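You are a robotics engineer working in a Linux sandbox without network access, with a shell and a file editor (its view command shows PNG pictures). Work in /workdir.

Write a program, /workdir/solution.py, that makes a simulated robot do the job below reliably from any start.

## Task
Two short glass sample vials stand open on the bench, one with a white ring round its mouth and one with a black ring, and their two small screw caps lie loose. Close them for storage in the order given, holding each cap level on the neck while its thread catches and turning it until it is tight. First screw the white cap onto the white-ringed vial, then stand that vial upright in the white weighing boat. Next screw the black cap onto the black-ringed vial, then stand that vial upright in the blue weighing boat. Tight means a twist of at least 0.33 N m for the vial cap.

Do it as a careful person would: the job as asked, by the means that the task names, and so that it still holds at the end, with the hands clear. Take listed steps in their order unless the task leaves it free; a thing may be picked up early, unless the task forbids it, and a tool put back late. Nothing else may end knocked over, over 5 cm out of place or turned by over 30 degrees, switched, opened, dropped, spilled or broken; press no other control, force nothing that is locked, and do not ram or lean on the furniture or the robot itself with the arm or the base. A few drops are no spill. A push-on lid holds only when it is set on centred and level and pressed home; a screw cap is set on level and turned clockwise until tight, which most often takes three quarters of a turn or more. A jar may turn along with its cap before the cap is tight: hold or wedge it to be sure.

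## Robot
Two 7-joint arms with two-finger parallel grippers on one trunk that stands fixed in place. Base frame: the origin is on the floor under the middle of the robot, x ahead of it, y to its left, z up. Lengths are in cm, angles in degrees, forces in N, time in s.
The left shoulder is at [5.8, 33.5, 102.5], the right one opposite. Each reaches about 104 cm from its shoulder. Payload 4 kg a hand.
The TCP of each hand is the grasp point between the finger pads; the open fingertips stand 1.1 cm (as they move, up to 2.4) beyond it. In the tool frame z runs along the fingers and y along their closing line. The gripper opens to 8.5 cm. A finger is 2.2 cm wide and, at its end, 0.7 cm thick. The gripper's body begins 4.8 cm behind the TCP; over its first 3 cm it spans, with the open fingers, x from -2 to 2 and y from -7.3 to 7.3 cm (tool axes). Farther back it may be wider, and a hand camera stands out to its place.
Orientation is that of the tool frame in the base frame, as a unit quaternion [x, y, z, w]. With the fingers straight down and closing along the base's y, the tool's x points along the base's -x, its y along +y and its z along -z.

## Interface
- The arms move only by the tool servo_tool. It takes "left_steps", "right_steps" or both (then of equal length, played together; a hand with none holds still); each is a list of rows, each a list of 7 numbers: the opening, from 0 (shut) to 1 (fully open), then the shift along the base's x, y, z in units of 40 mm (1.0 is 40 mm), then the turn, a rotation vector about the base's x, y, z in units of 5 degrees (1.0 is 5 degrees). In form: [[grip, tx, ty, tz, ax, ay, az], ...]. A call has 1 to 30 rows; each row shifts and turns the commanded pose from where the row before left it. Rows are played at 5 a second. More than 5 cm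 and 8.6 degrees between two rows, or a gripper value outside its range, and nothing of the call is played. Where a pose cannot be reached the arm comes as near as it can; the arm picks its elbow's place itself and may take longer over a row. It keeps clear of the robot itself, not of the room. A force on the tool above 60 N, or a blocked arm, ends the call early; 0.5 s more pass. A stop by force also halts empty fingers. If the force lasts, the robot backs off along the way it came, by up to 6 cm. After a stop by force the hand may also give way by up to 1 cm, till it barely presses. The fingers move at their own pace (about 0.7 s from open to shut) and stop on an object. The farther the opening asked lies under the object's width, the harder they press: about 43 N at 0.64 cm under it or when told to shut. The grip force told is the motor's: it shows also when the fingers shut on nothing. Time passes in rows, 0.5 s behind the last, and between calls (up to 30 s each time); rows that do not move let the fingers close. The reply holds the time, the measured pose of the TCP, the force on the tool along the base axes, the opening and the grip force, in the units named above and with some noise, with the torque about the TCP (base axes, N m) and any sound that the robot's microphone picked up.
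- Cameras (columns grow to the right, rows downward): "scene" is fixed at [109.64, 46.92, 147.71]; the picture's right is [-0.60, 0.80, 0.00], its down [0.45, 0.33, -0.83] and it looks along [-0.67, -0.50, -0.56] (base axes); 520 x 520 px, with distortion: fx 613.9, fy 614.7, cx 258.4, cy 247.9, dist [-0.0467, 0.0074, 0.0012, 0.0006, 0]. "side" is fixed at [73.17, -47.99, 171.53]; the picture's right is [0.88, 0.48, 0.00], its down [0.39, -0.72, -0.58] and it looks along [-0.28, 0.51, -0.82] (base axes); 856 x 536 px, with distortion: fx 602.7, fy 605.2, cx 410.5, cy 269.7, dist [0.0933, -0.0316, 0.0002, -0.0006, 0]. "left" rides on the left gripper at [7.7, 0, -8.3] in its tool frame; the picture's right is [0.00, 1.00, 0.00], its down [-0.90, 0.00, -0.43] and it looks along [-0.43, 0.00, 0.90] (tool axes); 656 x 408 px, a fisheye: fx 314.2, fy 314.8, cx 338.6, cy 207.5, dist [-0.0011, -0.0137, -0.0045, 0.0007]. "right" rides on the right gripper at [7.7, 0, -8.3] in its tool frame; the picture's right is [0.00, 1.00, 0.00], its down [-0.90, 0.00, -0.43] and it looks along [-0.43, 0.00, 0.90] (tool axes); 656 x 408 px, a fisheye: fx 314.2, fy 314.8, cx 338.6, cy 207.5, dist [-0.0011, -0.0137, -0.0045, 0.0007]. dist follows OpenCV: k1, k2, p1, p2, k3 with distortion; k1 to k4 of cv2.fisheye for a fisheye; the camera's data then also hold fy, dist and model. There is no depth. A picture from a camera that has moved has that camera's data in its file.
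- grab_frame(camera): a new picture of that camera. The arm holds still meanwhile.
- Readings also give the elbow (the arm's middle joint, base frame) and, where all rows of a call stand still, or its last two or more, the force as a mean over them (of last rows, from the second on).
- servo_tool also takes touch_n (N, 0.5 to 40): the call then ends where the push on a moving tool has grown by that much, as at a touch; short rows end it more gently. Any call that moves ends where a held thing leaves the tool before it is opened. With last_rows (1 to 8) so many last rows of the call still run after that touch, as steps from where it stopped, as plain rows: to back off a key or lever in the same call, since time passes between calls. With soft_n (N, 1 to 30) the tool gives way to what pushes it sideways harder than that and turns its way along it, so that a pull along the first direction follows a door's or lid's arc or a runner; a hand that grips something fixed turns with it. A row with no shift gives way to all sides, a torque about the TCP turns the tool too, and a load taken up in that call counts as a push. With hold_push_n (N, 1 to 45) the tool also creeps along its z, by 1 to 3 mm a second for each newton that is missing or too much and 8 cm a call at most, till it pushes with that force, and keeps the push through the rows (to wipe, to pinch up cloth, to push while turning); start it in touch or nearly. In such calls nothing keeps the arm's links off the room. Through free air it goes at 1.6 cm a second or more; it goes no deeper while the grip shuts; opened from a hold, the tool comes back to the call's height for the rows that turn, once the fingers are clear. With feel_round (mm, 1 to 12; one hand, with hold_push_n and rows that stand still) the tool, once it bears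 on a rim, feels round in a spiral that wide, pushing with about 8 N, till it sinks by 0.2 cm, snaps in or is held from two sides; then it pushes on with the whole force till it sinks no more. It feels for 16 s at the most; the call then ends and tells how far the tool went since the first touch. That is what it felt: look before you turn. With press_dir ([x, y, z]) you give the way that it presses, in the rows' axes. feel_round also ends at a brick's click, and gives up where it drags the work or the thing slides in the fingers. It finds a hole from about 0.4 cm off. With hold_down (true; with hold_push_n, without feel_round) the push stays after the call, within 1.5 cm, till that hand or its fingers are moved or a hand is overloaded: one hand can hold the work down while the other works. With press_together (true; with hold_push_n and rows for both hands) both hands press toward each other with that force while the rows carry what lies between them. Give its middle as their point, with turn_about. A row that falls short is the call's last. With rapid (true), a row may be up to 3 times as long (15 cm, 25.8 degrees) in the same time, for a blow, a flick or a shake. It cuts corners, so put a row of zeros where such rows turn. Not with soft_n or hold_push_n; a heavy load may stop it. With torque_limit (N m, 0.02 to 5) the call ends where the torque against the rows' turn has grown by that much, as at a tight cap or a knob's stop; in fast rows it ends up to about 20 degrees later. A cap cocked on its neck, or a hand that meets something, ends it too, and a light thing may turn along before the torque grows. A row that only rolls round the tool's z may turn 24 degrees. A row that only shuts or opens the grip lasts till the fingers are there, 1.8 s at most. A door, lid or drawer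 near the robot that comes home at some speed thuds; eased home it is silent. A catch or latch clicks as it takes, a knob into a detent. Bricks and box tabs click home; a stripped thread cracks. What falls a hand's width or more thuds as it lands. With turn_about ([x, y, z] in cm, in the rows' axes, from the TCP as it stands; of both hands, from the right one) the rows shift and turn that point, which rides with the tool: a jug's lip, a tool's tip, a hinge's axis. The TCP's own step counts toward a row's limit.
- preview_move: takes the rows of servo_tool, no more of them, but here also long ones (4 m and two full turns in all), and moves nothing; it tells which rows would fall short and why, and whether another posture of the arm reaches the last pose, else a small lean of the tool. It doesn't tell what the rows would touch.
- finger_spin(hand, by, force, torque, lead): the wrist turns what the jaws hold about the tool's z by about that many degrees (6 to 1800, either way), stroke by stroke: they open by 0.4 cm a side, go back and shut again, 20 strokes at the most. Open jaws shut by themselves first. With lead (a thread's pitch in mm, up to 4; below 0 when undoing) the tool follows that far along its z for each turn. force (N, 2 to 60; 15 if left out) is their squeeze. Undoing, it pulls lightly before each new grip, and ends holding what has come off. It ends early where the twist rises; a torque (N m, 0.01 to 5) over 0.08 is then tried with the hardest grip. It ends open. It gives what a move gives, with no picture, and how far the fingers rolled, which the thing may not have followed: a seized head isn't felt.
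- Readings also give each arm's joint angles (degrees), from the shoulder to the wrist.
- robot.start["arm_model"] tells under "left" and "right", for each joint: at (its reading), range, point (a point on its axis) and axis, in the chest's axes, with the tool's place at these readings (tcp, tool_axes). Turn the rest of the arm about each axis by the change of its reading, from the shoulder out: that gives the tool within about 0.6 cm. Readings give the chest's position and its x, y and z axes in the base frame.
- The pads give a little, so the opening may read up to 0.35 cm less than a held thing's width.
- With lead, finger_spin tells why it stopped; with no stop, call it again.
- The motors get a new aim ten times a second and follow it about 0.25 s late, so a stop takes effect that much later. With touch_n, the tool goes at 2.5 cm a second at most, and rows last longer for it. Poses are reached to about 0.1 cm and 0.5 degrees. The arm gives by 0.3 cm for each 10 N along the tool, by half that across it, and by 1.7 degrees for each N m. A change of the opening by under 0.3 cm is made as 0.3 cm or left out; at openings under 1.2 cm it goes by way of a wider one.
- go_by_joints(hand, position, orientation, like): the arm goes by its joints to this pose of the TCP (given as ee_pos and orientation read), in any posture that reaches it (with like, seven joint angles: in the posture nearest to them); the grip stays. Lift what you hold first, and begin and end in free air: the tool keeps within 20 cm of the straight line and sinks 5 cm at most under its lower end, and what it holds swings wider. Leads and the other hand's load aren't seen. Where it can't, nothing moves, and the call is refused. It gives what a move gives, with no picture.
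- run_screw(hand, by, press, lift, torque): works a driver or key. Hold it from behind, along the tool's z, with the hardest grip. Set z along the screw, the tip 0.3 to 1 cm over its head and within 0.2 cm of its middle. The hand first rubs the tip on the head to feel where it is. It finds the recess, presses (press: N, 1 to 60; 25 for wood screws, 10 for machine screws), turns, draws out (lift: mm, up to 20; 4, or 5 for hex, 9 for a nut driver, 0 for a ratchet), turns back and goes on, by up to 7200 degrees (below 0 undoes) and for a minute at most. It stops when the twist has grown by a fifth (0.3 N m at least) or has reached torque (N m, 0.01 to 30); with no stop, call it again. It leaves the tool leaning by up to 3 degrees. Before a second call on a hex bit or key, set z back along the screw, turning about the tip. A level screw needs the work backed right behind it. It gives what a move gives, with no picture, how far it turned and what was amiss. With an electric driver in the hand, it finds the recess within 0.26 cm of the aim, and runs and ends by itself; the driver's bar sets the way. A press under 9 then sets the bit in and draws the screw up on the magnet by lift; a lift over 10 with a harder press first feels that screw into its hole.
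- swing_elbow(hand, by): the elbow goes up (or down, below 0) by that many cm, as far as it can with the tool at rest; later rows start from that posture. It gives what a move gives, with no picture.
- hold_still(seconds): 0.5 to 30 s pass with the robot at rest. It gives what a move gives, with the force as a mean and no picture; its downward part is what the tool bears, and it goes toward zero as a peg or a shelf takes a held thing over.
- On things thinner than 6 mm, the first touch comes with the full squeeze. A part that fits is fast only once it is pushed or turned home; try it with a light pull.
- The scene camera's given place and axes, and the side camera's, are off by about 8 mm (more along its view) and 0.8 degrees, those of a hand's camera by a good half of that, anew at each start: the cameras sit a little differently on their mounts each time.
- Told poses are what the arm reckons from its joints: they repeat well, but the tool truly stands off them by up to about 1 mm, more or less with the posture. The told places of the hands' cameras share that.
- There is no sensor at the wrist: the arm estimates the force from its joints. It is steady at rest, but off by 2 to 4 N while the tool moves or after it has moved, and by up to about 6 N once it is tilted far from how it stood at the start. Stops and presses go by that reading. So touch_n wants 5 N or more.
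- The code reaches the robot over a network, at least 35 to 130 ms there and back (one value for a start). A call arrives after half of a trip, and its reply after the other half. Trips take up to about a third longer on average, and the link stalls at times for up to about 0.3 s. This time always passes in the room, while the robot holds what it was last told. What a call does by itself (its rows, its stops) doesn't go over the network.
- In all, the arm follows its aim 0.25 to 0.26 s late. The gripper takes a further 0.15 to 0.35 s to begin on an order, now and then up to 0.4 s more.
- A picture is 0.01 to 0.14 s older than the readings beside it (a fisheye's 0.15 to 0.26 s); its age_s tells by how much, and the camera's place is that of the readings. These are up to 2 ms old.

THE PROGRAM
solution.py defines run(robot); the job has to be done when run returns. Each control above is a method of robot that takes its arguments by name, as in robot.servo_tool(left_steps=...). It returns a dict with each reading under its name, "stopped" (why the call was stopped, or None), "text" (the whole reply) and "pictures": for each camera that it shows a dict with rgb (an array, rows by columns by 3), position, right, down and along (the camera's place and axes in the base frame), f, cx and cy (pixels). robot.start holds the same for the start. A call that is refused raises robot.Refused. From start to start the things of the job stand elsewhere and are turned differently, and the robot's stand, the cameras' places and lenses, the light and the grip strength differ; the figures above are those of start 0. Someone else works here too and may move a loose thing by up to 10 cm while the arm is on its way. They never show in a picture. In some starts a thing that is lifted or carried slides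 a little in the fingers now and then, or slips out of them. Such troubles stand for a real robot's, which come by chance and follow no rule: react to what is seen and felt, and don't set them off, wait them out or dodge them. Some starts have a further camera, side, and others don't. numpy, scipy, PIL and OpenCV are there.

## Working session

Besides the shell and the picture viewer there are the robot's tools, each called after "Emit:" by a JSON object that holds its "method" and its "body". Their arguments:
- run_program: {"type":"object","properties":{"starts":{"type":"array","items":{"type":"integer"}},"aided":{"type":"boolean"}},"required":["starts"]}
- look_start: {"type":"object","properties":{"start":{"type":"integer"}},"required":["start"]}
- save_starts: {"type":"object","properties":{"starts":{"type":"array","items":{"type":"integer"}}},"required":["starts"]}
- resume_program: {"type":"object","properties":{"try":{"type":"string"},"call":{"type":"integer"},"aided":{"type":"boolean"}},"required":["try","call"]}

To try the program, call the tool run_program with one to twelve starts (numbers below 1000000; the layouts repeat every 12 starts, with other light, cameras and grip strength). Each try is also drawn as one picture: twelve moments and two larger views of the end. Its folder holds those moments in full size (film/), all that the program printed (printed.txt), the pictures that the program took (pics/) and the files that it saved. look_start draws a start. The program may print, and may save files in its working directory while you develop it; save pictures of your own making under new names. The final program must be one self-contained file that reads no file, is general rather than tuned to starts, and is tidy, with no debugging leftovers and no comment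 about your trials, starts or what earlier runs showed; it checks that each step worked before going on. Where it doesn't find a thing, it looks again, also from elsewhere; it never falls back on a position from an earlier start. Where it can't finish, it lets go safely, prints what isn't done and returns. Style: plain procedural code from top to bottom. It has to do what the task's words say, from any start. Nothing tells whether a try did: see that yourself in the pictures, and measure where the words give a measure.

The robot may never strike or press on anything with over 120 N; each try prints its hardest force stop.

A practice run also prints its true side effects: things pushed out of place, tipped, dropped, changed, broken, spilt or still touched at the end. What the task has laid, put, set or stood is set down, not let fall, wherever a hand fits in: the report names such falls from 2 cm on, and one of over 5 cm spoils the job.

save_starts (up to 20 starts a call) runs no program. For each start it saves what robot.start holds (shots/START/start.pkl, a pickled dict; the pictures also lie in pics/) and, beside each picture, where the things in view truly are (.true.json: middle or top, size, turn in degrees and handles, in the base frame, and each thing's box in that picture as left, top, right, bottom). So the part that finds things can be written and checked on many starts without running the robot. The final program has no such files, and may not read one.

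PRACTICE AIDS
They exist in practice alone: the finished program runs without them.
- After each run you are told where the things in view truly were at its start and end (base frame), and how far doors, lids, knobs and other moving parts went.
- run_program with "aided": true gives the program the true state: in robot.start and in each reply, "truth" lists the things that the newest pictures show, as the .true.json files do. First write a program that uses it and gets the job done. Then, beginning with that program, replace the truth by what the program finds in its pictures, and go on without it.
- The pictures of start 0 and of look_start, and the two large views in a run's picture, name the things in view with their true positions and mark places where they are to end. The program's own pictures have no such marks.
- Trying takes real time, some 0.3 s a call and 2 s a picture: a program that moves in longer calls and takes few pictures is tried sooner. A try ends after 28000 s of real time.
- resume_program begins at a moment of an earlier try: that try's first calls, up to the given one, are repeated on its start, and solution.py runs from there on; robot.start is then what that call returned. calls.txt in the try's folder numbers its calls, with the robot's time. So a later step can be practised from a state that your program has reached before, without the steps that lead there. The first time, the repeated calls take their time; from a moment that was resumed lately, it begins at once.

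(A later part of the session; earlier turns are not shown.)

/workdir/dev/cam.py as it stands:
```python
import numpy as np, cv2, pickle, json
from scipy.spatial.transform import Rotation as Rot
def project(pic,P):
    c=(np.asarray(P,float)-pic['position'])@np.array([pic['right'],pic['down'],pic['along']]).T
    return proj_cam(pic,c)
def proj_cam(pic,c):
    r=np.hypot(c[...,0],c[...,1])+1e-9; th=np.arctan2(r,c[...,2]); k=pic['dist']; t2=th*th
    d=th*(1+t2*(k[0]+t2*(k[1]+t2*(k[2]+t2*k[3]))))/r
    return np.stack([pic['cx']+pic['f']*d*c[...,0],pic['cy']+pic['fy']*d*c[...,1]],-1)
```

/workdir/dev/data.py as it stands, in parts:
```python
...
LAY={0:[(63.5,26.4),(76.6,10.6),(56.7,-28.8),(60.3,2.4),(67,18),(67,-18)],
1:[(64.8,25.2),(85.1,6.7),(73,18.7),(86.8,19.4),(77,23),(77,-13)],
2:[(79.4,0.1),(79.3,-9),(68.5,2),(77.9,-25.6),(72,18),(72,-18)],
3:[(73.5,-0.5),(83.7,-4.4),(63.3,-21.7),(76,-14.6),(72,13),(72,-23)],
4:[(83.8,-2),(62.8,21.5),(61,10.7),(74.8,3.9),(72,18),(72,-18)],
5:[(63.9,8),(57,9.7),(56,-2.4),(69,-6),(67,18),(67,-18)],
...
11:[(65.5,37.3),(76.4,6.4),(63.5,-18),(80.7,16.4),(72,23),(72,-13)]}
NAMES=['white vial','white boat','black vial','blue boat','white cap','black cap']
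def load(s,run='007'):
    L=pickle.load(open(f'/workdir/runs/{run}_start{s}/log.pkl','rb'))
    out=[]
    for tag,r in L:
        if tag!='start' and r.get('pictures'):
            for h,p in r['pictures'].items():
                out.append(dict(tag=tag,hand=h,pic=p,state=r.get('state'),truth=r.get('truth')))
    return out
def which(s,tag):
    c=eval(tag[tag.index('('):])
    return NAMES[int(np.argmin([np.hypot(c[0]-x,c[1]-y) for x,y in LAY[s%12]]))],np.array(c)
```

View /workdir/m.png

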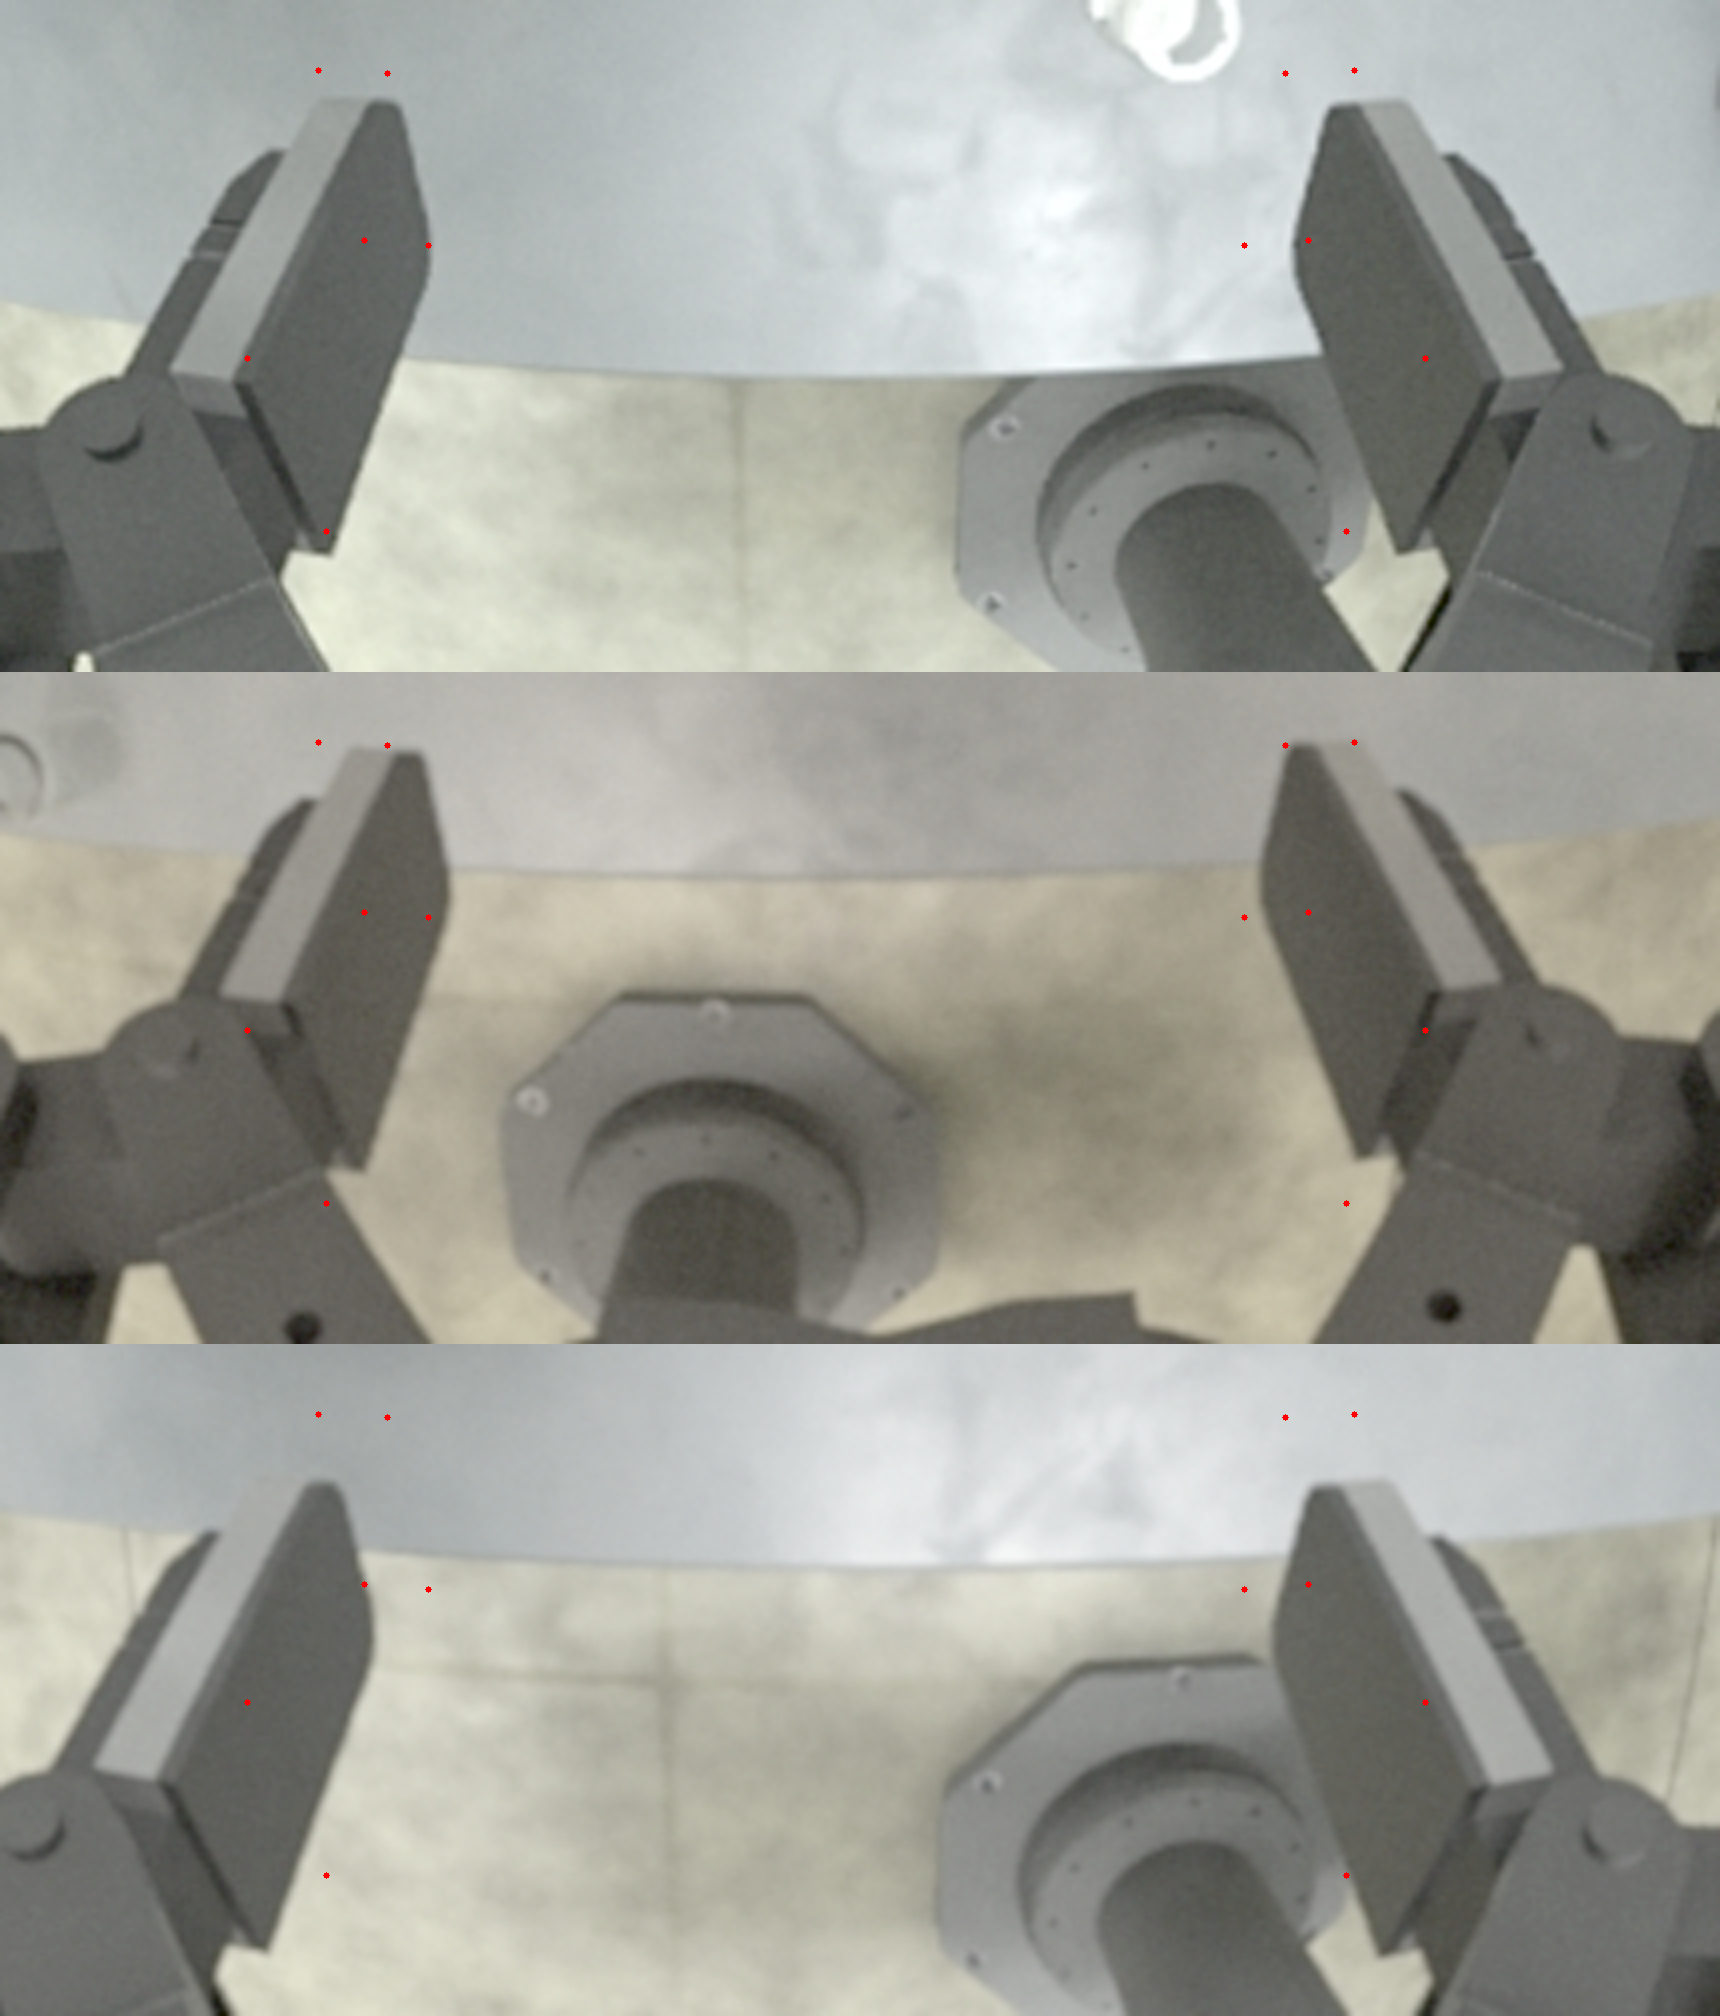

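```bash
cd /workdir && cat > dev/v1.py <<'E'
import sys; sys.path.insert(0,'/workdir/dev')
from data import *
from scipy.optimize import minimize, least_squares
from scipy.ndimage import map_coordinates
A0=np.array([[0,1,0],[-.9026,0,-.4305],[-.4305,0,.9026]]); C0=np.array([7.7,0,-8.3])
def lg(rgb): return np.log(rgb.astype(np.float32).mean(2)+12)
def calib(pics,dims=(1.1,4.27,1.1),show=False):
    X,Y,Z=dims
    g=cv2.GaussianBlur(np.mean([lg(p['rgb']) for p in pics],0),(0,0),1.0)
    gv,gu=np.gradient(g)
    P=[];N=[];T=[]
    for sg in(-1,1):
        for z in np.linspace(-2.3,0.7,10):
            for x in(-1,1): P.append((x*X,sg*Y,z)); N.append((x,0,0)); T.append((0,0,1))
        for x in np.linspace(-.7,.7,10): P.append((x,sg*Y,Z)); N.append((0,0,1)); T.append((1,0,0))
    P,N,T=map(np.array,(P,N,T)); pic=pics[0]
    pr=lambda Q:proj_cam(pic,(Q-C0)@A0.T)
    t=pr(P+.01*T)-pr(P); n=t[:,::-1]*[1,-1]; n*=np.sign(((pr(P+.01*N)-pr(P))*n).sum(1))[:,None]/np.linalg.norm(n,axis=1)[:,None]
    def sc(uv,order=1):
        c=[uv[...,1],uv[...,0]]
        e=map_coordinates(gu,c,order=order)*n[:,0]+map_coordinates(gv,c,order=order)*n[:,1]
        return (np.sign(e)*np.sqrt(np.abs(e)+1e-3)).mean(-1)
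    s=np.arange(-1.5,1.51,.1); G=np.stack(np.meshgrid(s,s,s),-1).reshape(-1,3)
    S=sc(pr(P[None]-G[:,None])); t0=G[S.argmax()]
    def f(x):
        A=Rot.from_rotvec(x[3:],degrees=True).apply(A0)
        return -sc(proj_cam(pic,(P-C0-x[:3])@A.T))+0.0005*(x[3:]**2).sum()/.45**2
    r=minimize(f,np.r_[t0,0,0,0],method='Nelder-Mead',options=dict(initial_simplex=np.r_[t0,0,0,0]+np.r_[np.zeros((1,6)),np.diag([.04]*3+[.3]*3)],xatol=1e-3,fatol=1e-6,maxfev=3000))
    return r.x,-r.fun,S.max()
def view(d,x,mode='cam'):
    p=dict(d['pic']); h=d['hand']
    Rt=np.array([p['right'],p['down'],p['along']]).T@A0   # tool axes from the told camera
    if mode=='cam': tcp=p['position']-Rt@C0
    else: tcp=np.array(d['state'][h+'_ee_pos'])
    A=Rot.from_rotvec(x[3:],degrees=True).apply(A0)@Rt.T
    p['position']=tcp+Rt@(C0+x[:3]); p['right'],p['down'],p['along']=A
    return p
def flat(p,img,c,z,half,px):
    s=np.arange(-half,half+1e-6,px); X,Y=np.meshgrid(c[0]+s,c[1]+s,indexing='ij')
    uv=project(p,np.stack([X,Y,X*0+z],-1)).astype(np.float32)
    return cv2.remap(img,uv[...,0],uv[...,1],cv2.INTER_CUBIC)
if __name__=='__main__':
    cal={}
    for s in range(1,13):
        D=load(s)
        for h in('left','right'):
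            pics=[d['pic'] for d in D if d['hand']==h and d['tag'] in('survey','park')]
            x,f,f0=calib(pics); cal[s,h]=x
            print(s,h,np.round(x,2),round(f,3),round(f0,3),'| single',np.round(calib(pics[:1])[0]-x,2))
    pickle.dump(cal,open('/workdir/dev/cal.pkl','wb'))
E
time python3 dev/v1.py
```

```text
1 left [-0.16 -0.23 -0.24  0.09  0.5   0.11] 0.458 0.415 | single [ 0.   -0.02 -0.01 -0.03  0.03 -0.08]
1 right [ 0.02  0.49  0.32  0.37 -0.13 -0.25] 0.437 0.399 | single [-0.01  0.    0.01 -0.2  -0.1   0.31]
2 left [ 0.03  0.2  -1.03  0.2   0.36 -0.16] 0.467 0.456 | single [-0.   -0.1   0.02 -0.31 -0.02 -0.23]
2 right [ 0.6  -0.17 -0.28 -0.1   0.18 -0.12] 0.431 0.402 | single [ 0.04  0.08  0.01  0.04 -0.04  0.56]
3 left [-0.24  0.13 -0.3   0.04  0.56  0.26] 0.46 0.443 | single [-0.02 -0.01 -0.01 -0.07  0.13  0.01]
3 right [-0.02  0.09 -0.49 -0.14  0.16 -0.3 ] 0.445 0.403 | single [-0.01  0.01 -0.01 -0.04  0.06  0.13]
4 left [-0.08 -0.53 -0.26  0.44  0.31  0.11] 0.454 0.431 | single [ 0.   -0.    0.01  0.05 -0.   -0.07]
4 right [-0.09 -0.16 -0.39 -0.01  0.2   0.34] 0.45 0.438 | single [ 0.01 -0.04  0.01 -0.16 -0.05 -0.08]
5 left [-0.25  0.06 -0.06 -0.04  0.37  0.05] 0.445 0.408 | single [ 0.01 -0.02  0.   -0.06  0.   -0.08]
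5 right [ 0.27  0.07 -0.84 -0.1   0.19 -0.21] 0.455 0.437 | single [ 0.01  0.03  0.02 -0.01 -0.05  0.21]
6 left [ 0.11  0.39 -0.35 -0.51  0.17 -0.14] 0.464 0.447 | single [-0.01  0.11  0.03  0.2  -0.12  0.55]
6 right [ 0.17 -0.42 -0.57  0.16  0.34  0.39] 0.457 0.453 | single [ 0.01  0.03  0.01 -0.02  0.    0.21]
7 left [-0.21  0.07  0.42 -0.11 -0.17  0.22] 0.446 0.403 | single [-0.02 -0.01 -0.02 -0.02  0.13 -0.07]
7 right [-0.51  0.57  0.63  0.53  0.49  0.68] 0.464 0.437 | single [ 0.2  -0.24  0.12 -0.86 -1.11 -0.65]
8 left [-0.74  0.1   0.07 -0.12  0.18  0.16] 0.45 0.446 | single [-0.   -0.1   0.01 -0.28 -0.06 -0.35]
8 right [-0.3  -0.05  0.12 -0.06  0.55 -0.16] 0.435 0.425 | single [-0.    0.05  0.    0.14  0.    0.19]
9 left [-0.44  0.07  1.07 -0.22  0.36 -0.09] 0.446 0.438 | single [ 0.    0.03  0.02  0.07 -0.06  0.11]
9 right [-0.22 -0.26  0.19  0.17 -0.34 -0.42] 0.441 0.412 | single [ 0.02  0.    0.02 -0.01 -0.18  0.01]
10 left [-0.35  0.16 -0.59 -0.29  0.43 -0.03] 0.472 0.462 | single [-0.02 -0.01 -0.01 -0.03  0.08  0.02]
10 right [-0.27 -0.04  0.42  0.31  0.27  0.41] 0.45 0.405 | single [-0.01 -0.05 -0.01 -0.21  0.03 -0.05]
11 left [-0.34  0.08 -0.15 -0.25  0.12  0.46] 0.456 0.392 | single [-0.06 -0.06 -0.04 -0.2   0.39 -0.15]
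11 right [-0.02  0.13 -0.64  0.03  0.03  0.37] 0.442 0.413 | single [-0.05 -0.1  -0.05 -0.38  0.36 -0.15]
12 left [-0.33 -0.38  0.53 -0.16 -0.15 -0.49] 0.448 0.428 | single [-0.05  0.18 -0.04  0.55  0.29  0.54]
12 right [-0.52  0.21  0.79  0.04  0.36 -0.09] 0.448 0.426 | single [ 0.02 -0.02  0.01 -0.12 -0.11  0.02]
real	0m13.165s
user	0m11.674s
sys	0m1.291s
```

```bash
cd /workdir && cat > dev/v2.py <<'E'
from v1 import *
cal=pickle.load(open('/workdir/dev/cal.pkl','rb'))
def fine(p,c,z,r0,r1,mode,half=1.2):
    px=0.025
    g=cv2.GaussianBlur(lg(p['rgb']),(0,0),0.6)
    F=flat(p,g,c,z,half+2,px)
    a=np.linspace(0,2*np.pi,48,endpoint=False); n=int(half/px); m=int(round((half+2)/px))
    def sh(r,t):
        M=np.float32([[1,0,m-n+r*np.sin(t)/px],[0,1,m-n+r*np.cos(t)/px]])
        return cv2.warpAffine(F,M,(2*n+1,2*n+1),flags=cv2.INTER_LINEAR|cv2.WARP_INVERSE_MAP)
    S=0
    for t in a:
        e=sh(r0,t)-sh(r1,t)
        e=np.abs(e) if mode==0 else e*mode
        S=S+np.sign(e)*np.sqrt(np.abs(e))
    i,j=np.unravel_index(S.argmax(),S.shape)
    return np.array(c[:2])+np.array([i-n,j-n])*px,S.max()/48
if __name__=='__main__':
  for mode in('cam','tcp'):
    E={'close':[], 'survey':[]}
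    for s in range(1,13):
        for d in load(s):
            if s==8 and d['hand']=='left': continue
            c=LAY[s%12][4]; p=view(d,cal[s,d['hand']],mode)
            close='(' in d['tag'] and which(s,d['tag'])[0]=='white cap'
            dist=np.hypot(*(p['position'][:2]-c))
            if close or d['tag']=='survey' and dist<18:
                q,sc=fine(p,c,87.2,1.1,1.3,1)
                e=q-c; R=np.array([p['right'],p['down']])[:,:2]; R/=np.linalg.norm(R,axis=1)[:,None]
                E['close' if close else 'survey'].append(np.r_[e,R@e,sc])
    for k,v in E.items():
        print(mode,k,len(v),'mean',np.mean(v,0).round(3),'sd',np.std(v,0).round(3))
    print(np.round(E['close'],2))
E
cd dev && python3 v2.py
```

```text
cam close 11 mean [-0.041  0.009 -0.019  0.063  0.741] sd [0.122 0.063 0.074 0.104 0.062]
cam survey 19 mean [ 0.024 -0.038  0.038 -0.024  0.716] sd [0.162 0.126 0.126 0.162 0.079]
[[-0.2   0.    0.03  0.2   0.63]
 [-0.05  0.    0.01  0.05  0.79]
 [ 0.08  0.   -0.02 -0.07  0.84]
 [-0.08  0.07 -0.06  0.09  0.78]
 [ 0.22  0.07 -0.21 -0.11  0.78]
 [-0.15  0.    0.04  0.14  0.77]
 [-0.03  0.1  -0.09  0.05  0.74]
 [ 0.03  0.   -0.   -0.02  0.64]
 [-0.22  0.02 -0.01  0.23  0.69]
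 [ 0.   -0.02  0.02 -0.    0.78]
 [-0.05 -0.15  0.07  0.14  0.72]]
tcp close 11 mean [-0.018  0.045 -0.048  0.035  0.74 ] sd [0.07  0.063 0.071 0.052 0.063]
tcp survey 19 mean [ 0.066  0.005 -0.005 -0.066  0.714] sd [0.144 0.095 0.095 0.144 0.079]
[[-0.1   0.    0.01  0.1   0.63]
 [ 0.08 -0.02  0.01 -0.08  0.79]
 [ 0.    0.15 -0.14  0.04  0.84]
 [ 0.05  0.05 -0.06 -0.04  0.78]
 [ 0.12  0.18 -0.21  0.03  0.77]
 [-0.03  0.    0.01  0.02  0.76]
 [-0.05 -0.03  0.04  0.04  0.74]
 [-0.08  0.05 -0.04  0.08  0.63]
 [-0.1   0.02 -0.02  0.1   0.69]
 [-0.05  0.07 -0.07  0.06  0.78]
 [-0.05  0.02 -0.05  0.02  0.72]]
```

```bash
cd /workdir && cat > dev/v3.py <<'E'
from v2 import *
# ring radial profiles + height
for name,k,sg in(('white vial',0,1),('black vial',2,-1)):
    E=[];prof=[]
    for s in range(1,13):
        for d in load(s):
            if s==8 and d['hand']=='left': continue
            c=LAY[s%12][k]; p=view(d,cal[s,d['hand']],'tcp')
            if '(' in d['tag'] and which(s,d['tag'])[0]==name:
                q,sc=fine(p,c,90.85,1.05,1.32,sg,0.8)
                ray=(np.array(c)-p['position'][:2])/(p['position'][2]-90.85); t=np.linalg.norm(ray)
                e=q-c; E.append([t,e@ray/t,np.cross(np.r_[ray/t,0],np.r_[e,0])[2],sc,p['position'][2]])
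                if p['position'][2]<106:
                    F=flat(p,p['rgb'],q,90.85,2.5,0.025); 
                    M=cv2.getRotationMatrix2D((100,100),-np.degrees(np.arctan2(ray[1],ray[0])),1); F=cv2.warpAffine(F,M,(201,201))
                    for r in(0.9,1.2): 
                        for a in np.arange(0,6.28,.3927): F[int(100.5+r*40*np.cos(a)),int(100.5+r*40*np.sin(a))]=(255,0,0)
                    prof.append(F[...,::-1])
    E=np.array(E); print(name); print(E[E[:,0].argsort()].round(2))
    cv2.imwrite(f'/workdir/m{k}.png',cv2.resize(np.hstack(prof[:6]),None,fx=1.6,fy=1.6))
cv2.imwrite('/workdir/m.png',np.vstack([cv2.imread(f'/workdir/m{k}.png') for k in(0,2)]))
E
cd dev && python3 v3.py
```

```text
white vial
[[ 5.0000e-02  3.0000e-02 -5.0000e-02  7.1000e-01  1.1253e+02]
 [ 8.0000e-02  0.0000e+00  0.0000e+00  7.1000e-01  1.0750e+02]
 [ 1.0000e-01 -1.1000e-01  5.0000e-02  7.1000e-01  1.1291e+02]
 [ 1.1000e-01 -2.0000e-02 -1.0000e-02  6.2000e-01  1.0801e+02]
 [ 1.7000e-01  1.0000e-02 -5.0000e-02  6.2000e-01  1.1131e+02]
 [ 2.0000e-01  2.0000e-01 -2.9000e-01  6.2000e-01  1.1190e+02]
 [ 2.2000e-01  0.0000e+00  6.0000e-02  6.1000e-01  1.1170e+02]
 [ 2.3000e-01  2.0000e-02  1.0000e-02  4.7000e-01  1.1013e+02]
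 [ 2.6000e-01  2.1000e-01 -2.0000e-01  5.7000e-01  1.0685e+02]
 [ 2.7000e-01  1.6000e-01  2.0000e-02  5.5000e-01  1.0690e+02]
 [ 2.8000e-01  1.5000e-01  4.0000e-02  5.6000e-01  1.0597e+02]
 [ 2.9000e-01  1.8000e-01 -3.0000e-02  4.9000e-01  1.0533e+02]
 [ 3.9000e-01  2.0000e-02  5.0000e-02  6.4000e-01  1.0982e+02]
 [ 4.0000e-01  7.0000e-02 -1.0000e-02  6.2000e-01  1.0944e+02]
 [ 4.0000e-01 -1.6000e-01 -6.0000e-02  6.6000e-01  1.0935e+02]
 [ 4.1000e-01  1.4000e-01 -5.0000e-02  5.5000e-01  1.0948e+02]
 [ 4.1000e-01  5.0000e-02 -3.0000e-02  5.7000e-01  1.0876e+02]
 [ 5.2000e-01 -0.0000e+00 -6.0000e-02  6.0000e-01  1.0497e+02]
 [ 5.4000e-01  1.6000e-01 -7.0000e-02  7.3000e-01  1.0451e+02]
 [ 5.5000e-01  1.2000e-01 -4.0000e-02  6.3000e-01  1.0437e+02]
 [ 5.5000e-01 -7.0000e-02 -6.0000e-02  7.2000e-01  1.0433e+02]
 [ 5.8000e-01  1.3000e-01 -5.0000e-02  5.9000e-01  1.0376e+02]]
black vial
[[ 2.1000e-01 -4.0000e-02  4.0000e-02  6.5000e-01  1.1118e+02]
 [ 2.4000e-01 -5.0000e-02  3.0000e-02  7.0000e-01  1.1205e+02]
 [ 2.8000e-01 -1.0000e-01  0.0000e+00  8.4000e-01  1.0618e+02]
 [ 3.0000e-01  3.0000e-02 -4.0000e-02  6.5000e-01  1.1077e+02]
 [ 3.5000e-01 -8.0000e-02 -1.6000e-01  8.6000e-01  1.0920e+02]
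 [ 3.9000e-01 -1.7000e-01 -0.0000e+00  8.0000e-01  1.0643e+02]
 [ 4.0000e-01  1.0000e-02 -6.0000e-02  7.8000e-01  1.0995e+02]
 [ 4.0000e-01  8.0000e-02 -7.0000e-02  6.2000e-01  1.0984e+02]
 [ 4.0000e-01 -1.6000e-01 -7.0000e-02  5.7000e-01  1.0957e+02]
 [ 4.1000e-01 -4.0000e-02  6.0000e-02  5.4000e-01  1.1000e+02]
 [ 4.1000e-01 -1.3000e-01  7.0000e-02  8.1000e-01  1.0907e+02]
 [ 4.1000e-01 -9.0000e-02 -2.0000e-02  6.5000e-01  1.0848e+02]
 [ 4.1000e-01  2.0000e-02 -9.0000e-02  7.1000e-01  1.0894e+02]
 [ 4.1000e-01 -5.0000e-02 -5.0000e-02  6.4000e-01  1.1010e+02]
 [ 4.8000e-01 -1.0000e-01  1.0000e-02  7.9000e-01  1.0509e+02]
 [ 5.5000e-01 -7.0000e-02 -1.0000e-02  7.7000e-01  1.0497e+02]
 [ 5.5000e-01 -1.3000e-01  4.0000e-02  9.3000e-01  1.0425e+02]
 [ 5.5000e-01 -3.0000e-02 -1.1000e-01  8.4000e-01  1.0478e+02]
 [ 5.6000e-01 -2.2000e-01 -7.0000e-02  6.1000e-01  1.0516e+02]
 [ 5.6000e-01 -9.0000e-02 -6.0000e-02  8.3000e-01  1.0478e+02]
 [ 5.7000e-01 -1.7000e-01 -3.0000e-02  8.2000e-01  1.0453e+02]
 [ 5.7000e-01 -1.8000e-01 -1.0000e-02  7.7000e-01  1.0357e+02]
 [ 5.7000e-01 -2.7000e-01 -1.0000e-02  8.6000e-01  1.0366e+02]
 [ 5.7000e-01 -8.0000e-02 -8.0000e-02  8.2000e-01  1.0385e+02]]
```

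View /workdir/m.png

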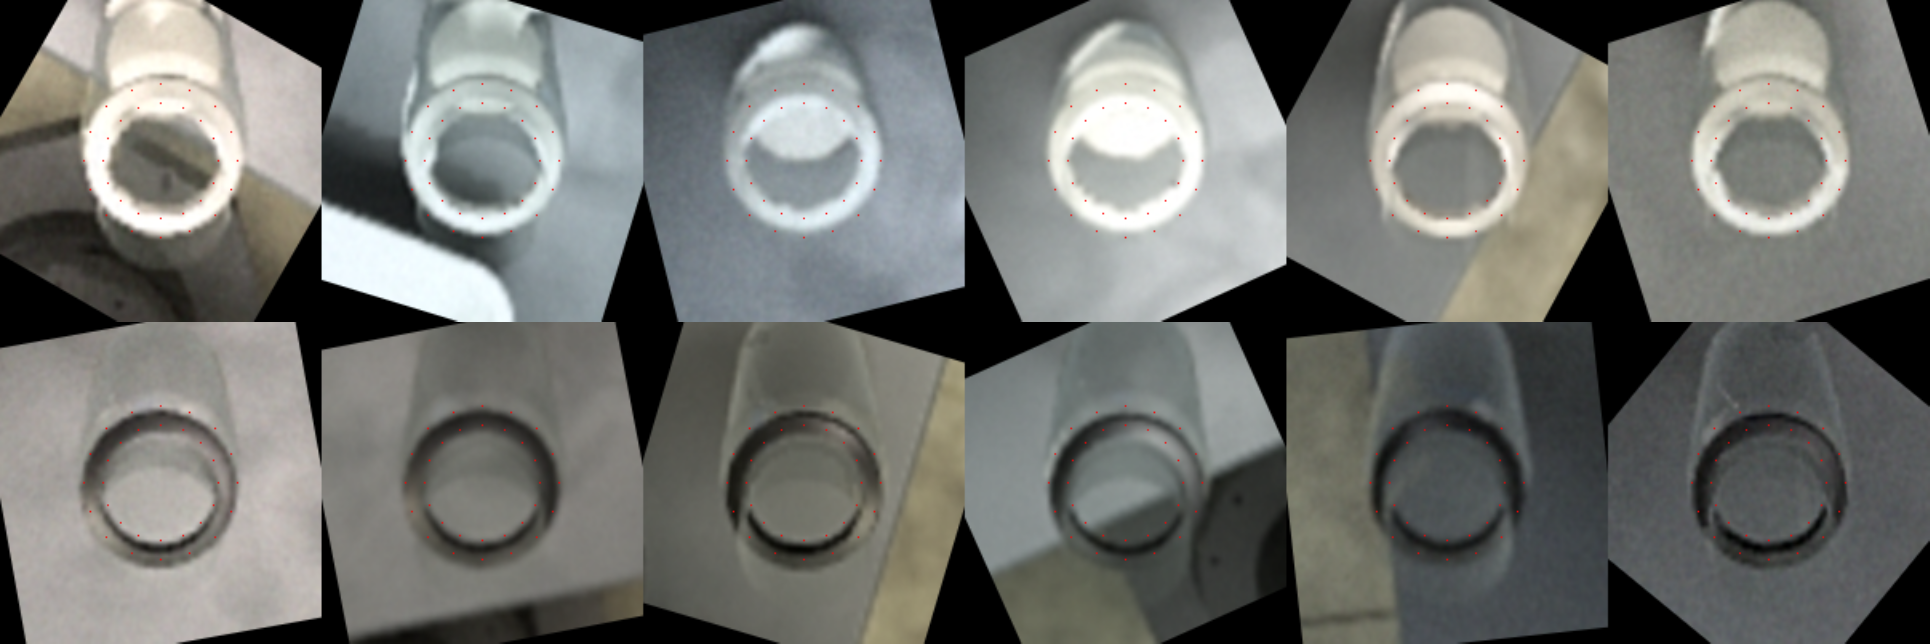

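```bash
cd /workdir && python3 - <<'E'
import sys; sys.path.insert(0,'/workdir/dev')
from v2 import *
R=[]
for s in range(1,13):
    for d in load(s):
        if s==8: continue
        if d['tag'].startswith('weighing'):
            n,c=which(s,d['tag']); p=view(d,cal[s,d['hand']],'tcp')
            yaw=[t['yaw'] for t in d['truth'] if t['name']=='weighing boat' and np.hypot(*(np.array(t['centre'][:2])-c[:2]))<.5]
            F=flat(p,p['rgb'],c,88,6,0.04)
            F=cv2.warpAffine(F,cv2.getRotationMatrix2D((150,150),-yaw[0],1),(301,301))
            for a in np.arange(-3.5,3.6,.5):
                for b in(-3.5,3.5):
                    for u,v in((a,b),(b,a)): cv2.circle(F,(int(150.5+u*25),int(150.5+v*25)),1,(255,0,0),-1)
            R.append(F[...,::-1])
cv2.imwrite('/workdir/m.png',np.vstack([np.hstack(R[i*6:i*6+6]) for i in range(3)]))
E
```

```text
(no output)
```

View /workdir/m.png

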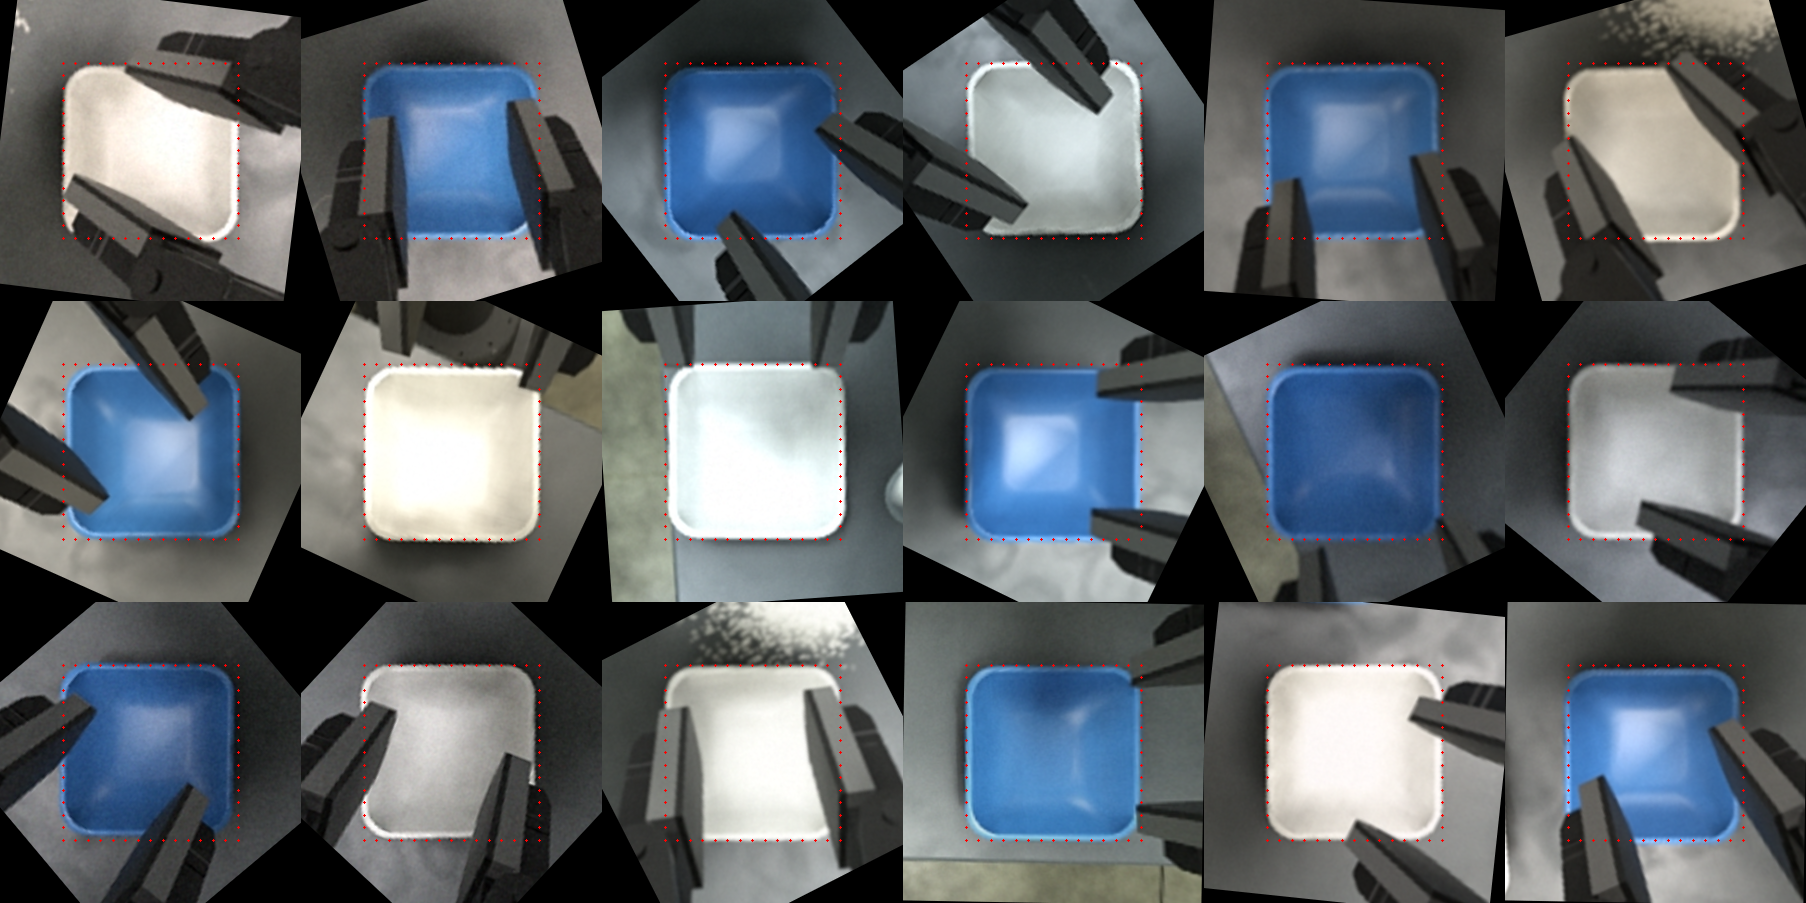

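```bash
mkdir -p /workdir/src && cd /workdir && cat > src/10_head.py <<'E'
"""Screw the caps onto two sample vials and stand each vial in its weighing boat.

The hand cameras find the things by their outlines. For each vial one hand holds the glass from the
side while the other sets the cap on from above and turns it tight; then the vial is carried to its
boat. The bench is surveyed after every step, and what is seen decides the next one.
Lengths are in cm and angles in degrees, in the base frame unless the tool frame is named.
"""
import itertools
import math
from types import SimpleNamespace

import cv2
import numpy as np
from scipy.ndimage import map_coordinates, maximum_filter1d
from scipy.optimize import minimize
from scipy.spatial.transform import Rotation

# The robot.
SIDES = {'left': 1, 'right': -1}
OTHER = {'left': 'right', 'right': 'left'}
SHOULDERS = {'left': np.array([6.0, 33.0, 102.5]), 'right': np.array([6.0, -33.0, 102.5])}
HAND_LENGTH = 31.0                  # from the wrist's middle to the TCP
ARM_REACH = (33.0, 70.5)            # from the shoulder to the wrist's middle
FULL_OPENING = 8.54
PAD_HALF_WIDTH = 1.1
CAMERA_PLACE = np.array([7.7, 0.0, -8.3])
CAMERA_AXES = np.array([[0.0, 1.0, 0.0], [-0.9026, 0.0, -0.4305], [-0.4305, 0.0, 0.9026]])

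# The things; heights are counted from a thing's foot.
ORDER = (('white', 'white boat'), ('black', 'blue boat'))
VIAL_RADIUS, VIAL_HEIGHT = 1.35, 6.0
RING_RADII, RING_HEIGHTS = (0.95, 1.2), (4.67, 5.03)
CAP_RADIUS, CAP_HEIGHT = 1.2, 1.2
CLOSED_HEIGHT = 6.3
BOAT_HALF_WIDTH, BOAT_HEIGHT = 3.45, 2.0

UP = np.array([0.0, 0.0, 1.0])


E
cat > src/20_hand.py <<'E'
# ---------------------------------------------------------------- the hand's shape

def tip_length(width):
    """How far the fingertips stand beyond the TCP at this opening."""
    return math.sqrt(5.75 ** 2 - (3.7 - (FULL_OPENING - width) / 2) ** 2) - 3.3


def hand_parts(width):
    """The hand as box-shaped clouds of points in the tool frame; the six finger parts come first."""
    half, tip = width / 2, tip_length(width)
    fingers = [(-1.1, 1.1, half, half + 1.4, tip - 3.75, tip),
               (-2.0, 2.0, half, half + 3.2, tip - 5.8, tip - 3.75),
               (-2.0, 2.0, 0.0, max(6.2, half + 3.2), -9.5, tip - 5.8)]
    boxes = fingers + [(x0, x1, -y1, -y0, z0, z1) for x0, x1, y0, y1, z0, z1 in fingers]
    boxes += [(-3.75, 3.75, -4.3, 4.3, -15.0, -7.8), (-4.7, 4.7, -4.7, 4.7, -34.0, -15.0),
              (3.5, 10.0, -2.5, 2.5, -12.0, -7.0), (4.0, 8.5, -4.6, 4.6, -20.0, -15.0)]
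    parts = []
    for box in boxes:
        ticks = [np.linspace(low, high, 2 + int((high - low) / 2.1)) for low, high in zip(box[::2], box[1::2])]
        parts.append(np.array(list(itertools.product(*ticks))))
    return parts


E
cat > src/30_vision.py <<'E'
# ---------------------------------------------------------------- seeing

def to_pixels(picture, points):
    """Pixel positions, through the fisheye, of points given in the camera's axes."""
    off_axis = np.hypot(points[..., 0], points[..., 1]) + 1e-9
    angle = np.arctan2(off_axis, points[..., 2])
    scale = angle * np.polyval([*picture['dist'][::-1], 1.0], angle ** 2) / off_axis
    return np.stack([picture['cx'] + picture['f'] * scale * points[..., 0],
                     picture['cy'] + picture['fy'] * scale * points[..., 1]], axis=-1)


def log_colours(picture):
    return np.log(picture['rgb'].astype(np.float32) + 12)


def fit_mount(pictures):
    """The camera's true place and axes in the tool frame, from the edges of the fully open pads."""
    grey = cv2.GaussianBlur(np.mean([log_colours(p).mean(axis=2) for p in pictures], axis=0), (0, 0), 1.0)
    slopes = np.gradient(grey)[::-1]
    edges = []
    for y in (-FULL_OPENING / 2, FULL_OPENING / 2):
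        edges += [((side * PAD_HALF_WIDTH, y, z), (0, 0, 1), (side, 0, 0))
                  for side in (-1, 1) for z in np.linspace(-2.3, 0.7, 10)]
        edges += [((x, y, tip_length(FULL_OPENING)), (1, 0, 0), (0, 0, 1)) for x in np.linspace(-0.7, 0.7, 10)]
    points, along, outward = np.array(edges).transpose(1, 0, 2)

    def pixels(tool_points, axes=CAMERA_AXES):
        return to_pixels(pictures[0], (tool_points - CAMERA_PLACE) @ axes.T)

    normals = (pixels(points + 0.01 * along) - pixels(points))[:, ::-1] * [1, -1]
    normals *= np.sum((pixels(points + 0.01 * outward) - pixels(points)) * normals, axis=1, keepdims=True)
    normals /= np.linalg.norm(normals, axis=1, keepdims=True)

    def agreement(uv):
        rise = sum(map_coordinates(slopes[k], [uv[..., 1], uv[..., 0]], order=1) * normals[:, k] for k in (0, 1))
        return np.mean(np.sign(rise) * np.sqrt(np.abs(rise) + 1e-3), axis=-1)

    def turned(x):
        return Rotation.from_rotvec(x[3:], degrees=True).apply(CAMERA_AXES)

    def cost(x):
        return 0.0025 * np.sum(x[3:] ** 2) - agreement(pixels(points - x[:3], turned(x)))

    shifts = np.array(list(itertools.product(np.arange(-1.8, 1.81, 0.1), repeat=3)))
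    guess = np.r_[shifts[np.argmax(agreement(pixels(points - shifts[:, None])))], 0, 0, 0]
    simplex = guess + np.vstack([np.zeros(6), np.diag([0.04] * 3 + [0.3] * 3)])
    best = minimize(cost, guess, method='Nelder-Mead', options={'initial_simplex': simplex, 'xatol': 1e-3}).x
    return CAMERA_PLACE + best[:3], turned(best)


def make_view(picture, reading, hand, mount):
    """A picture with its camera's corrected pose, and with the hands and the lens's rim blanked out."""
    tool = np.array([picture['right'], picture['down'], picture['along']]).T @ CAMERA_AXES
    origin = np.array(reading[hand + '_ee_pos']) + tool @ mount[0]
    axes = mount[1] @ tool.T
    rows, columns = np.indices(picture['rgb'].shape[:2])
    hidden = (np.hypot(columns - picture['cx'], rows - picture['cy']) > 0.98 * picture['f']).astype(np.uint8)
    for name in SIDES:
        parts = hand_parts(reading[name + '_width'])
        for part in parts[:6] if name == hand else parts:
            points = Rotation.from_quat(reading[name + '_orientation']).apply(part) + reading[name + '_ee_pos']
            points = (points - origin) @ axes.T
            if np.sum(points[:, 2] > 1) > 2:
                outline = cv2.convexHull(to_pixels(picture, points[points[:, 2] > 1]).astype(np.int32))
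                cv2.fillConvexPoly(hidden, outline, 1)
    colours = cv2.GaussianBlur(log_colours(picture), (0, 0), 0.6)
    colours[cv2.dilate(hidden, np.ones((5, 5), np.uint8)) > 0] = np.nan
    red, green, blue = cv2.split(colours)
    channels = {'white': (2 * red + green) / 3, 'black': -(red + green + blue) / 3, 'blue': blue - red}
    return SimpleNamespace(picture=picture, origin=origin, axes=axes, channels=channels)


def flatten(view, colour, grid, level):
    """How strongly the view shows that colour at a grid of places on a level plane."""
    points = np.dstack([grid, np.full(grid.shape[:2], level)])
    uv = to_pixels(view.picture, (points - view.origin) @ view.axes.T).astype(np.float32)
    return cv2.remap(view.channels[colour], uv, None, cv2.INTER_LINEAR, borderValue=np.nan)


def make_grid(centre, half_size, step):
    xs, ys = (c + step * np.arange(-round(h / step), round(h / step) + 1)
              for c, h in zip(centre, np.broadcast_to(half_size, 2)))
    return np.dstack(np.meshgrid(xs, ys)).astype(np.float32)


def circle(radius, sign, near, far):
    """Edge points of a round outline: offset, the way the colour grows, height if near and if far."""
    ways = [np.array([math.cos(a), math.sin(a)]) for a in np.arange(16) * math.pi / 8]
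    return [(radius * way, -sign * way, near, far) for way in ways]


def square(yaw):
    ways = [np.array([math.cos(a), math.sin(a)]) for a in math.radians(yaw) + np.arange(4) * math.pi / 2]
    return [(BOAT_HALF_WIDTH * way + along * way[::-1] * [1, -1], -way, BOAT_HEIGHT, BOAT_HEIGHT)
            for way in ways for along in (-2.1, -0.7, 0.7, 2.1)]


def outlines(name):
    """The outlines that a thing may show, as lists of edge points."""
    colour, kind = name.split()
    if kind == 'boat':
        return [square(yaw) for yaw in range(0, 90, 10)]
    if kind == 'vial':
        (inner, outer), (low, high) = RING_RADII, RING_HEIGHTS
        edges = circle(outer, 1, low, high) + circle(inner, -1, high, low)
        return [edges]
    top, bottom = (CAP_HEIGHT, 0.0) if kind == 'cap' else (CLOSED_HEIGHT, RING_HEIGHTS[0])
    if colour == 'white':
        return [circle(CAP_RADIUS, 1, top, top)]
    return [circle(CAP_RADIUS, 1, bottom, top) + circle(CAP_RADIUS - 0.05, -1, top, None)]


def match(view, name, grid, foot):
    """For each place of the grid: how well the view shows that thing there, and how much of it it sees."""
    step = float(grid[0, 1, 0] - grid[0, 0, 0])
    shapes = outlines(name)
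    level = shapes[0][0][3]
    margin = round((5.0 if 'boat' in name else 3.0) / step)
    wide = make_grid(grid.mean(axis=(0, 1)), (np.array(grid.shape[1::-1]) // 2 + margin) * step, step)
    image = cv2.GaussianBlur(flatten(view, name.split()[0], wide, foot + level), (5, 5), 0.8)
    drop = view.origin[2] - foot - level
    pixel = max(drop / view.picture['f'], step)
    slope = np.dstack(np.gradient(image, step / pixel)[::-1])
    parallax = ((grid - view.origin[:2]) / drop).astype(np.float32)
    cells = (grid - wide[0, 0]) / step
    scores, shares = [], []
    for edges in shapes:
        total, seen, count = 0.0, 0.0, 0.0
        for offset, way, near, far in edges:
            is_far = parallax @ offset.astype(np.float32) > 0
            wanted = ~is_far if far is None else 1.0
            rise = np.where(is_far, np.float32((far or near) - level), np.float32(near - level))
            where = cells + (offset.astype(np.float32) + rise[..., None] * parallax) / step
            edge = cv2.remap(slope, where, None, cv2.INTER_LINEAR, borderValue=(np.nan,) * 2) @ way.astype(np.float32)
            visible = np.isfinite(edge) * wanted
            total = total + np.nan_to_num(edge / np.sqrt(np.abs(edge) + 0.01)) * wanted
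            seen, count = seen + visible, count + wanted
        scores.append(total / np.maximum(seen, 0.6 * count))
        shares.append(seen / count)
    return np.max(scores, axis=0), np.mean(shares, axis=0)


E
cat > dev/t1.py <<'E'
import sys; sys.path.insert(0,'/workdir/dev')
from data import *
import time
exec(''.join(open(f'/workdir/src/{f}').read() for f in('10_head.py','20_hand.py','30_vision.py')))
def views_of(s):
    D=load(s); M={h:fit_mount([d['pic'] for d in D if d['hand']==h and d['tag'] in('survey','park')]) for h in SIDES}
    for d in D: d['view']=make_view(d['pic'],d['state'],d['hand'],M[d['hand']])
    return D
NM=['white vial','white boat','black vial','blue boat','white cap','black cap']
if __name__=='__main__':
  E={n:[] for n in NM}
  for s in range(1,13):
    if s==8: continue
    D=views_of(s)
    for d in D:
        if '(' not in d['tag']: continue
        n,c=which(s,d['tag']); c=np.array(LAY[s%12][NM.index(n)])
        g=make_grid(c+[.5,-.4],2.0,0.04); sc,sh=match(d['view'],n,g,86.0)
        k=np.unravel_index(sc.argmax(),sc.shape); e=g[k]-c
        ray=(c-d['view'].origin[:2]); ray/=np.linalg.norm(ray)
        far=np.linalg.norm(g-g[k],axis=2)>0.6
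        E[n].append([e@ray,e@[-ray[1],ray[0]],sc[k],sc[far].max(),sh[k]])
  np.set_printoptions(suppress=True,precision=3)
  for n,v in E.items():
    v=np.array(v); print(n,len(v),'mean',v.mean(0),'sd',v.std(0)[:2],'max',np.abs(v[:,:2]).max(0),'minscore',v[:,2].min().round(3),'max2nd',v[:,3].max().round(3))
E
time python3 dev/t1.py
```

```text
white vial 22 mean [ 0.006 -0.04   0.22   0.083  1.   ] sd [0.117 0.069] max [0.231 0.255] minscore 0.138 max2nd 0.12
white boat 11 mean [-0.006 -0.087  0.337  0.239  0.562] sd [0.061 0.119] max [0.113 0.349] minscore 0.183 max2nd 0.317
black vial 22 mean [-0.021 -0.036  0.31   0.083  1.   ] sd [0.059 0.049] max [0.156 0.171] minscore 0.191 max2nd 0.148
blue boat 11 mean [-0.036 -0.053  0.328  0.217  0.68 ] sd [0.091 0.11 ] max [0.165 0.21 ] minscore 0.264 max2nd 0.254
white cap 11 mean [ 0.033 -0.049  0.4    0.081  1.   ] sd [0.056 0.069] max [0.102 0.212] minscore 0.328 max2nd 0.1
black cap 11 mean [ 0.135 -0.09   0.395  0.077  1.   ] sd [0.069 0.062] max [0.241 0.209] minscore 0.344 max2nd 0.086
real	0m14.479s
user	0m12.450s
sys	0m2.053s
```

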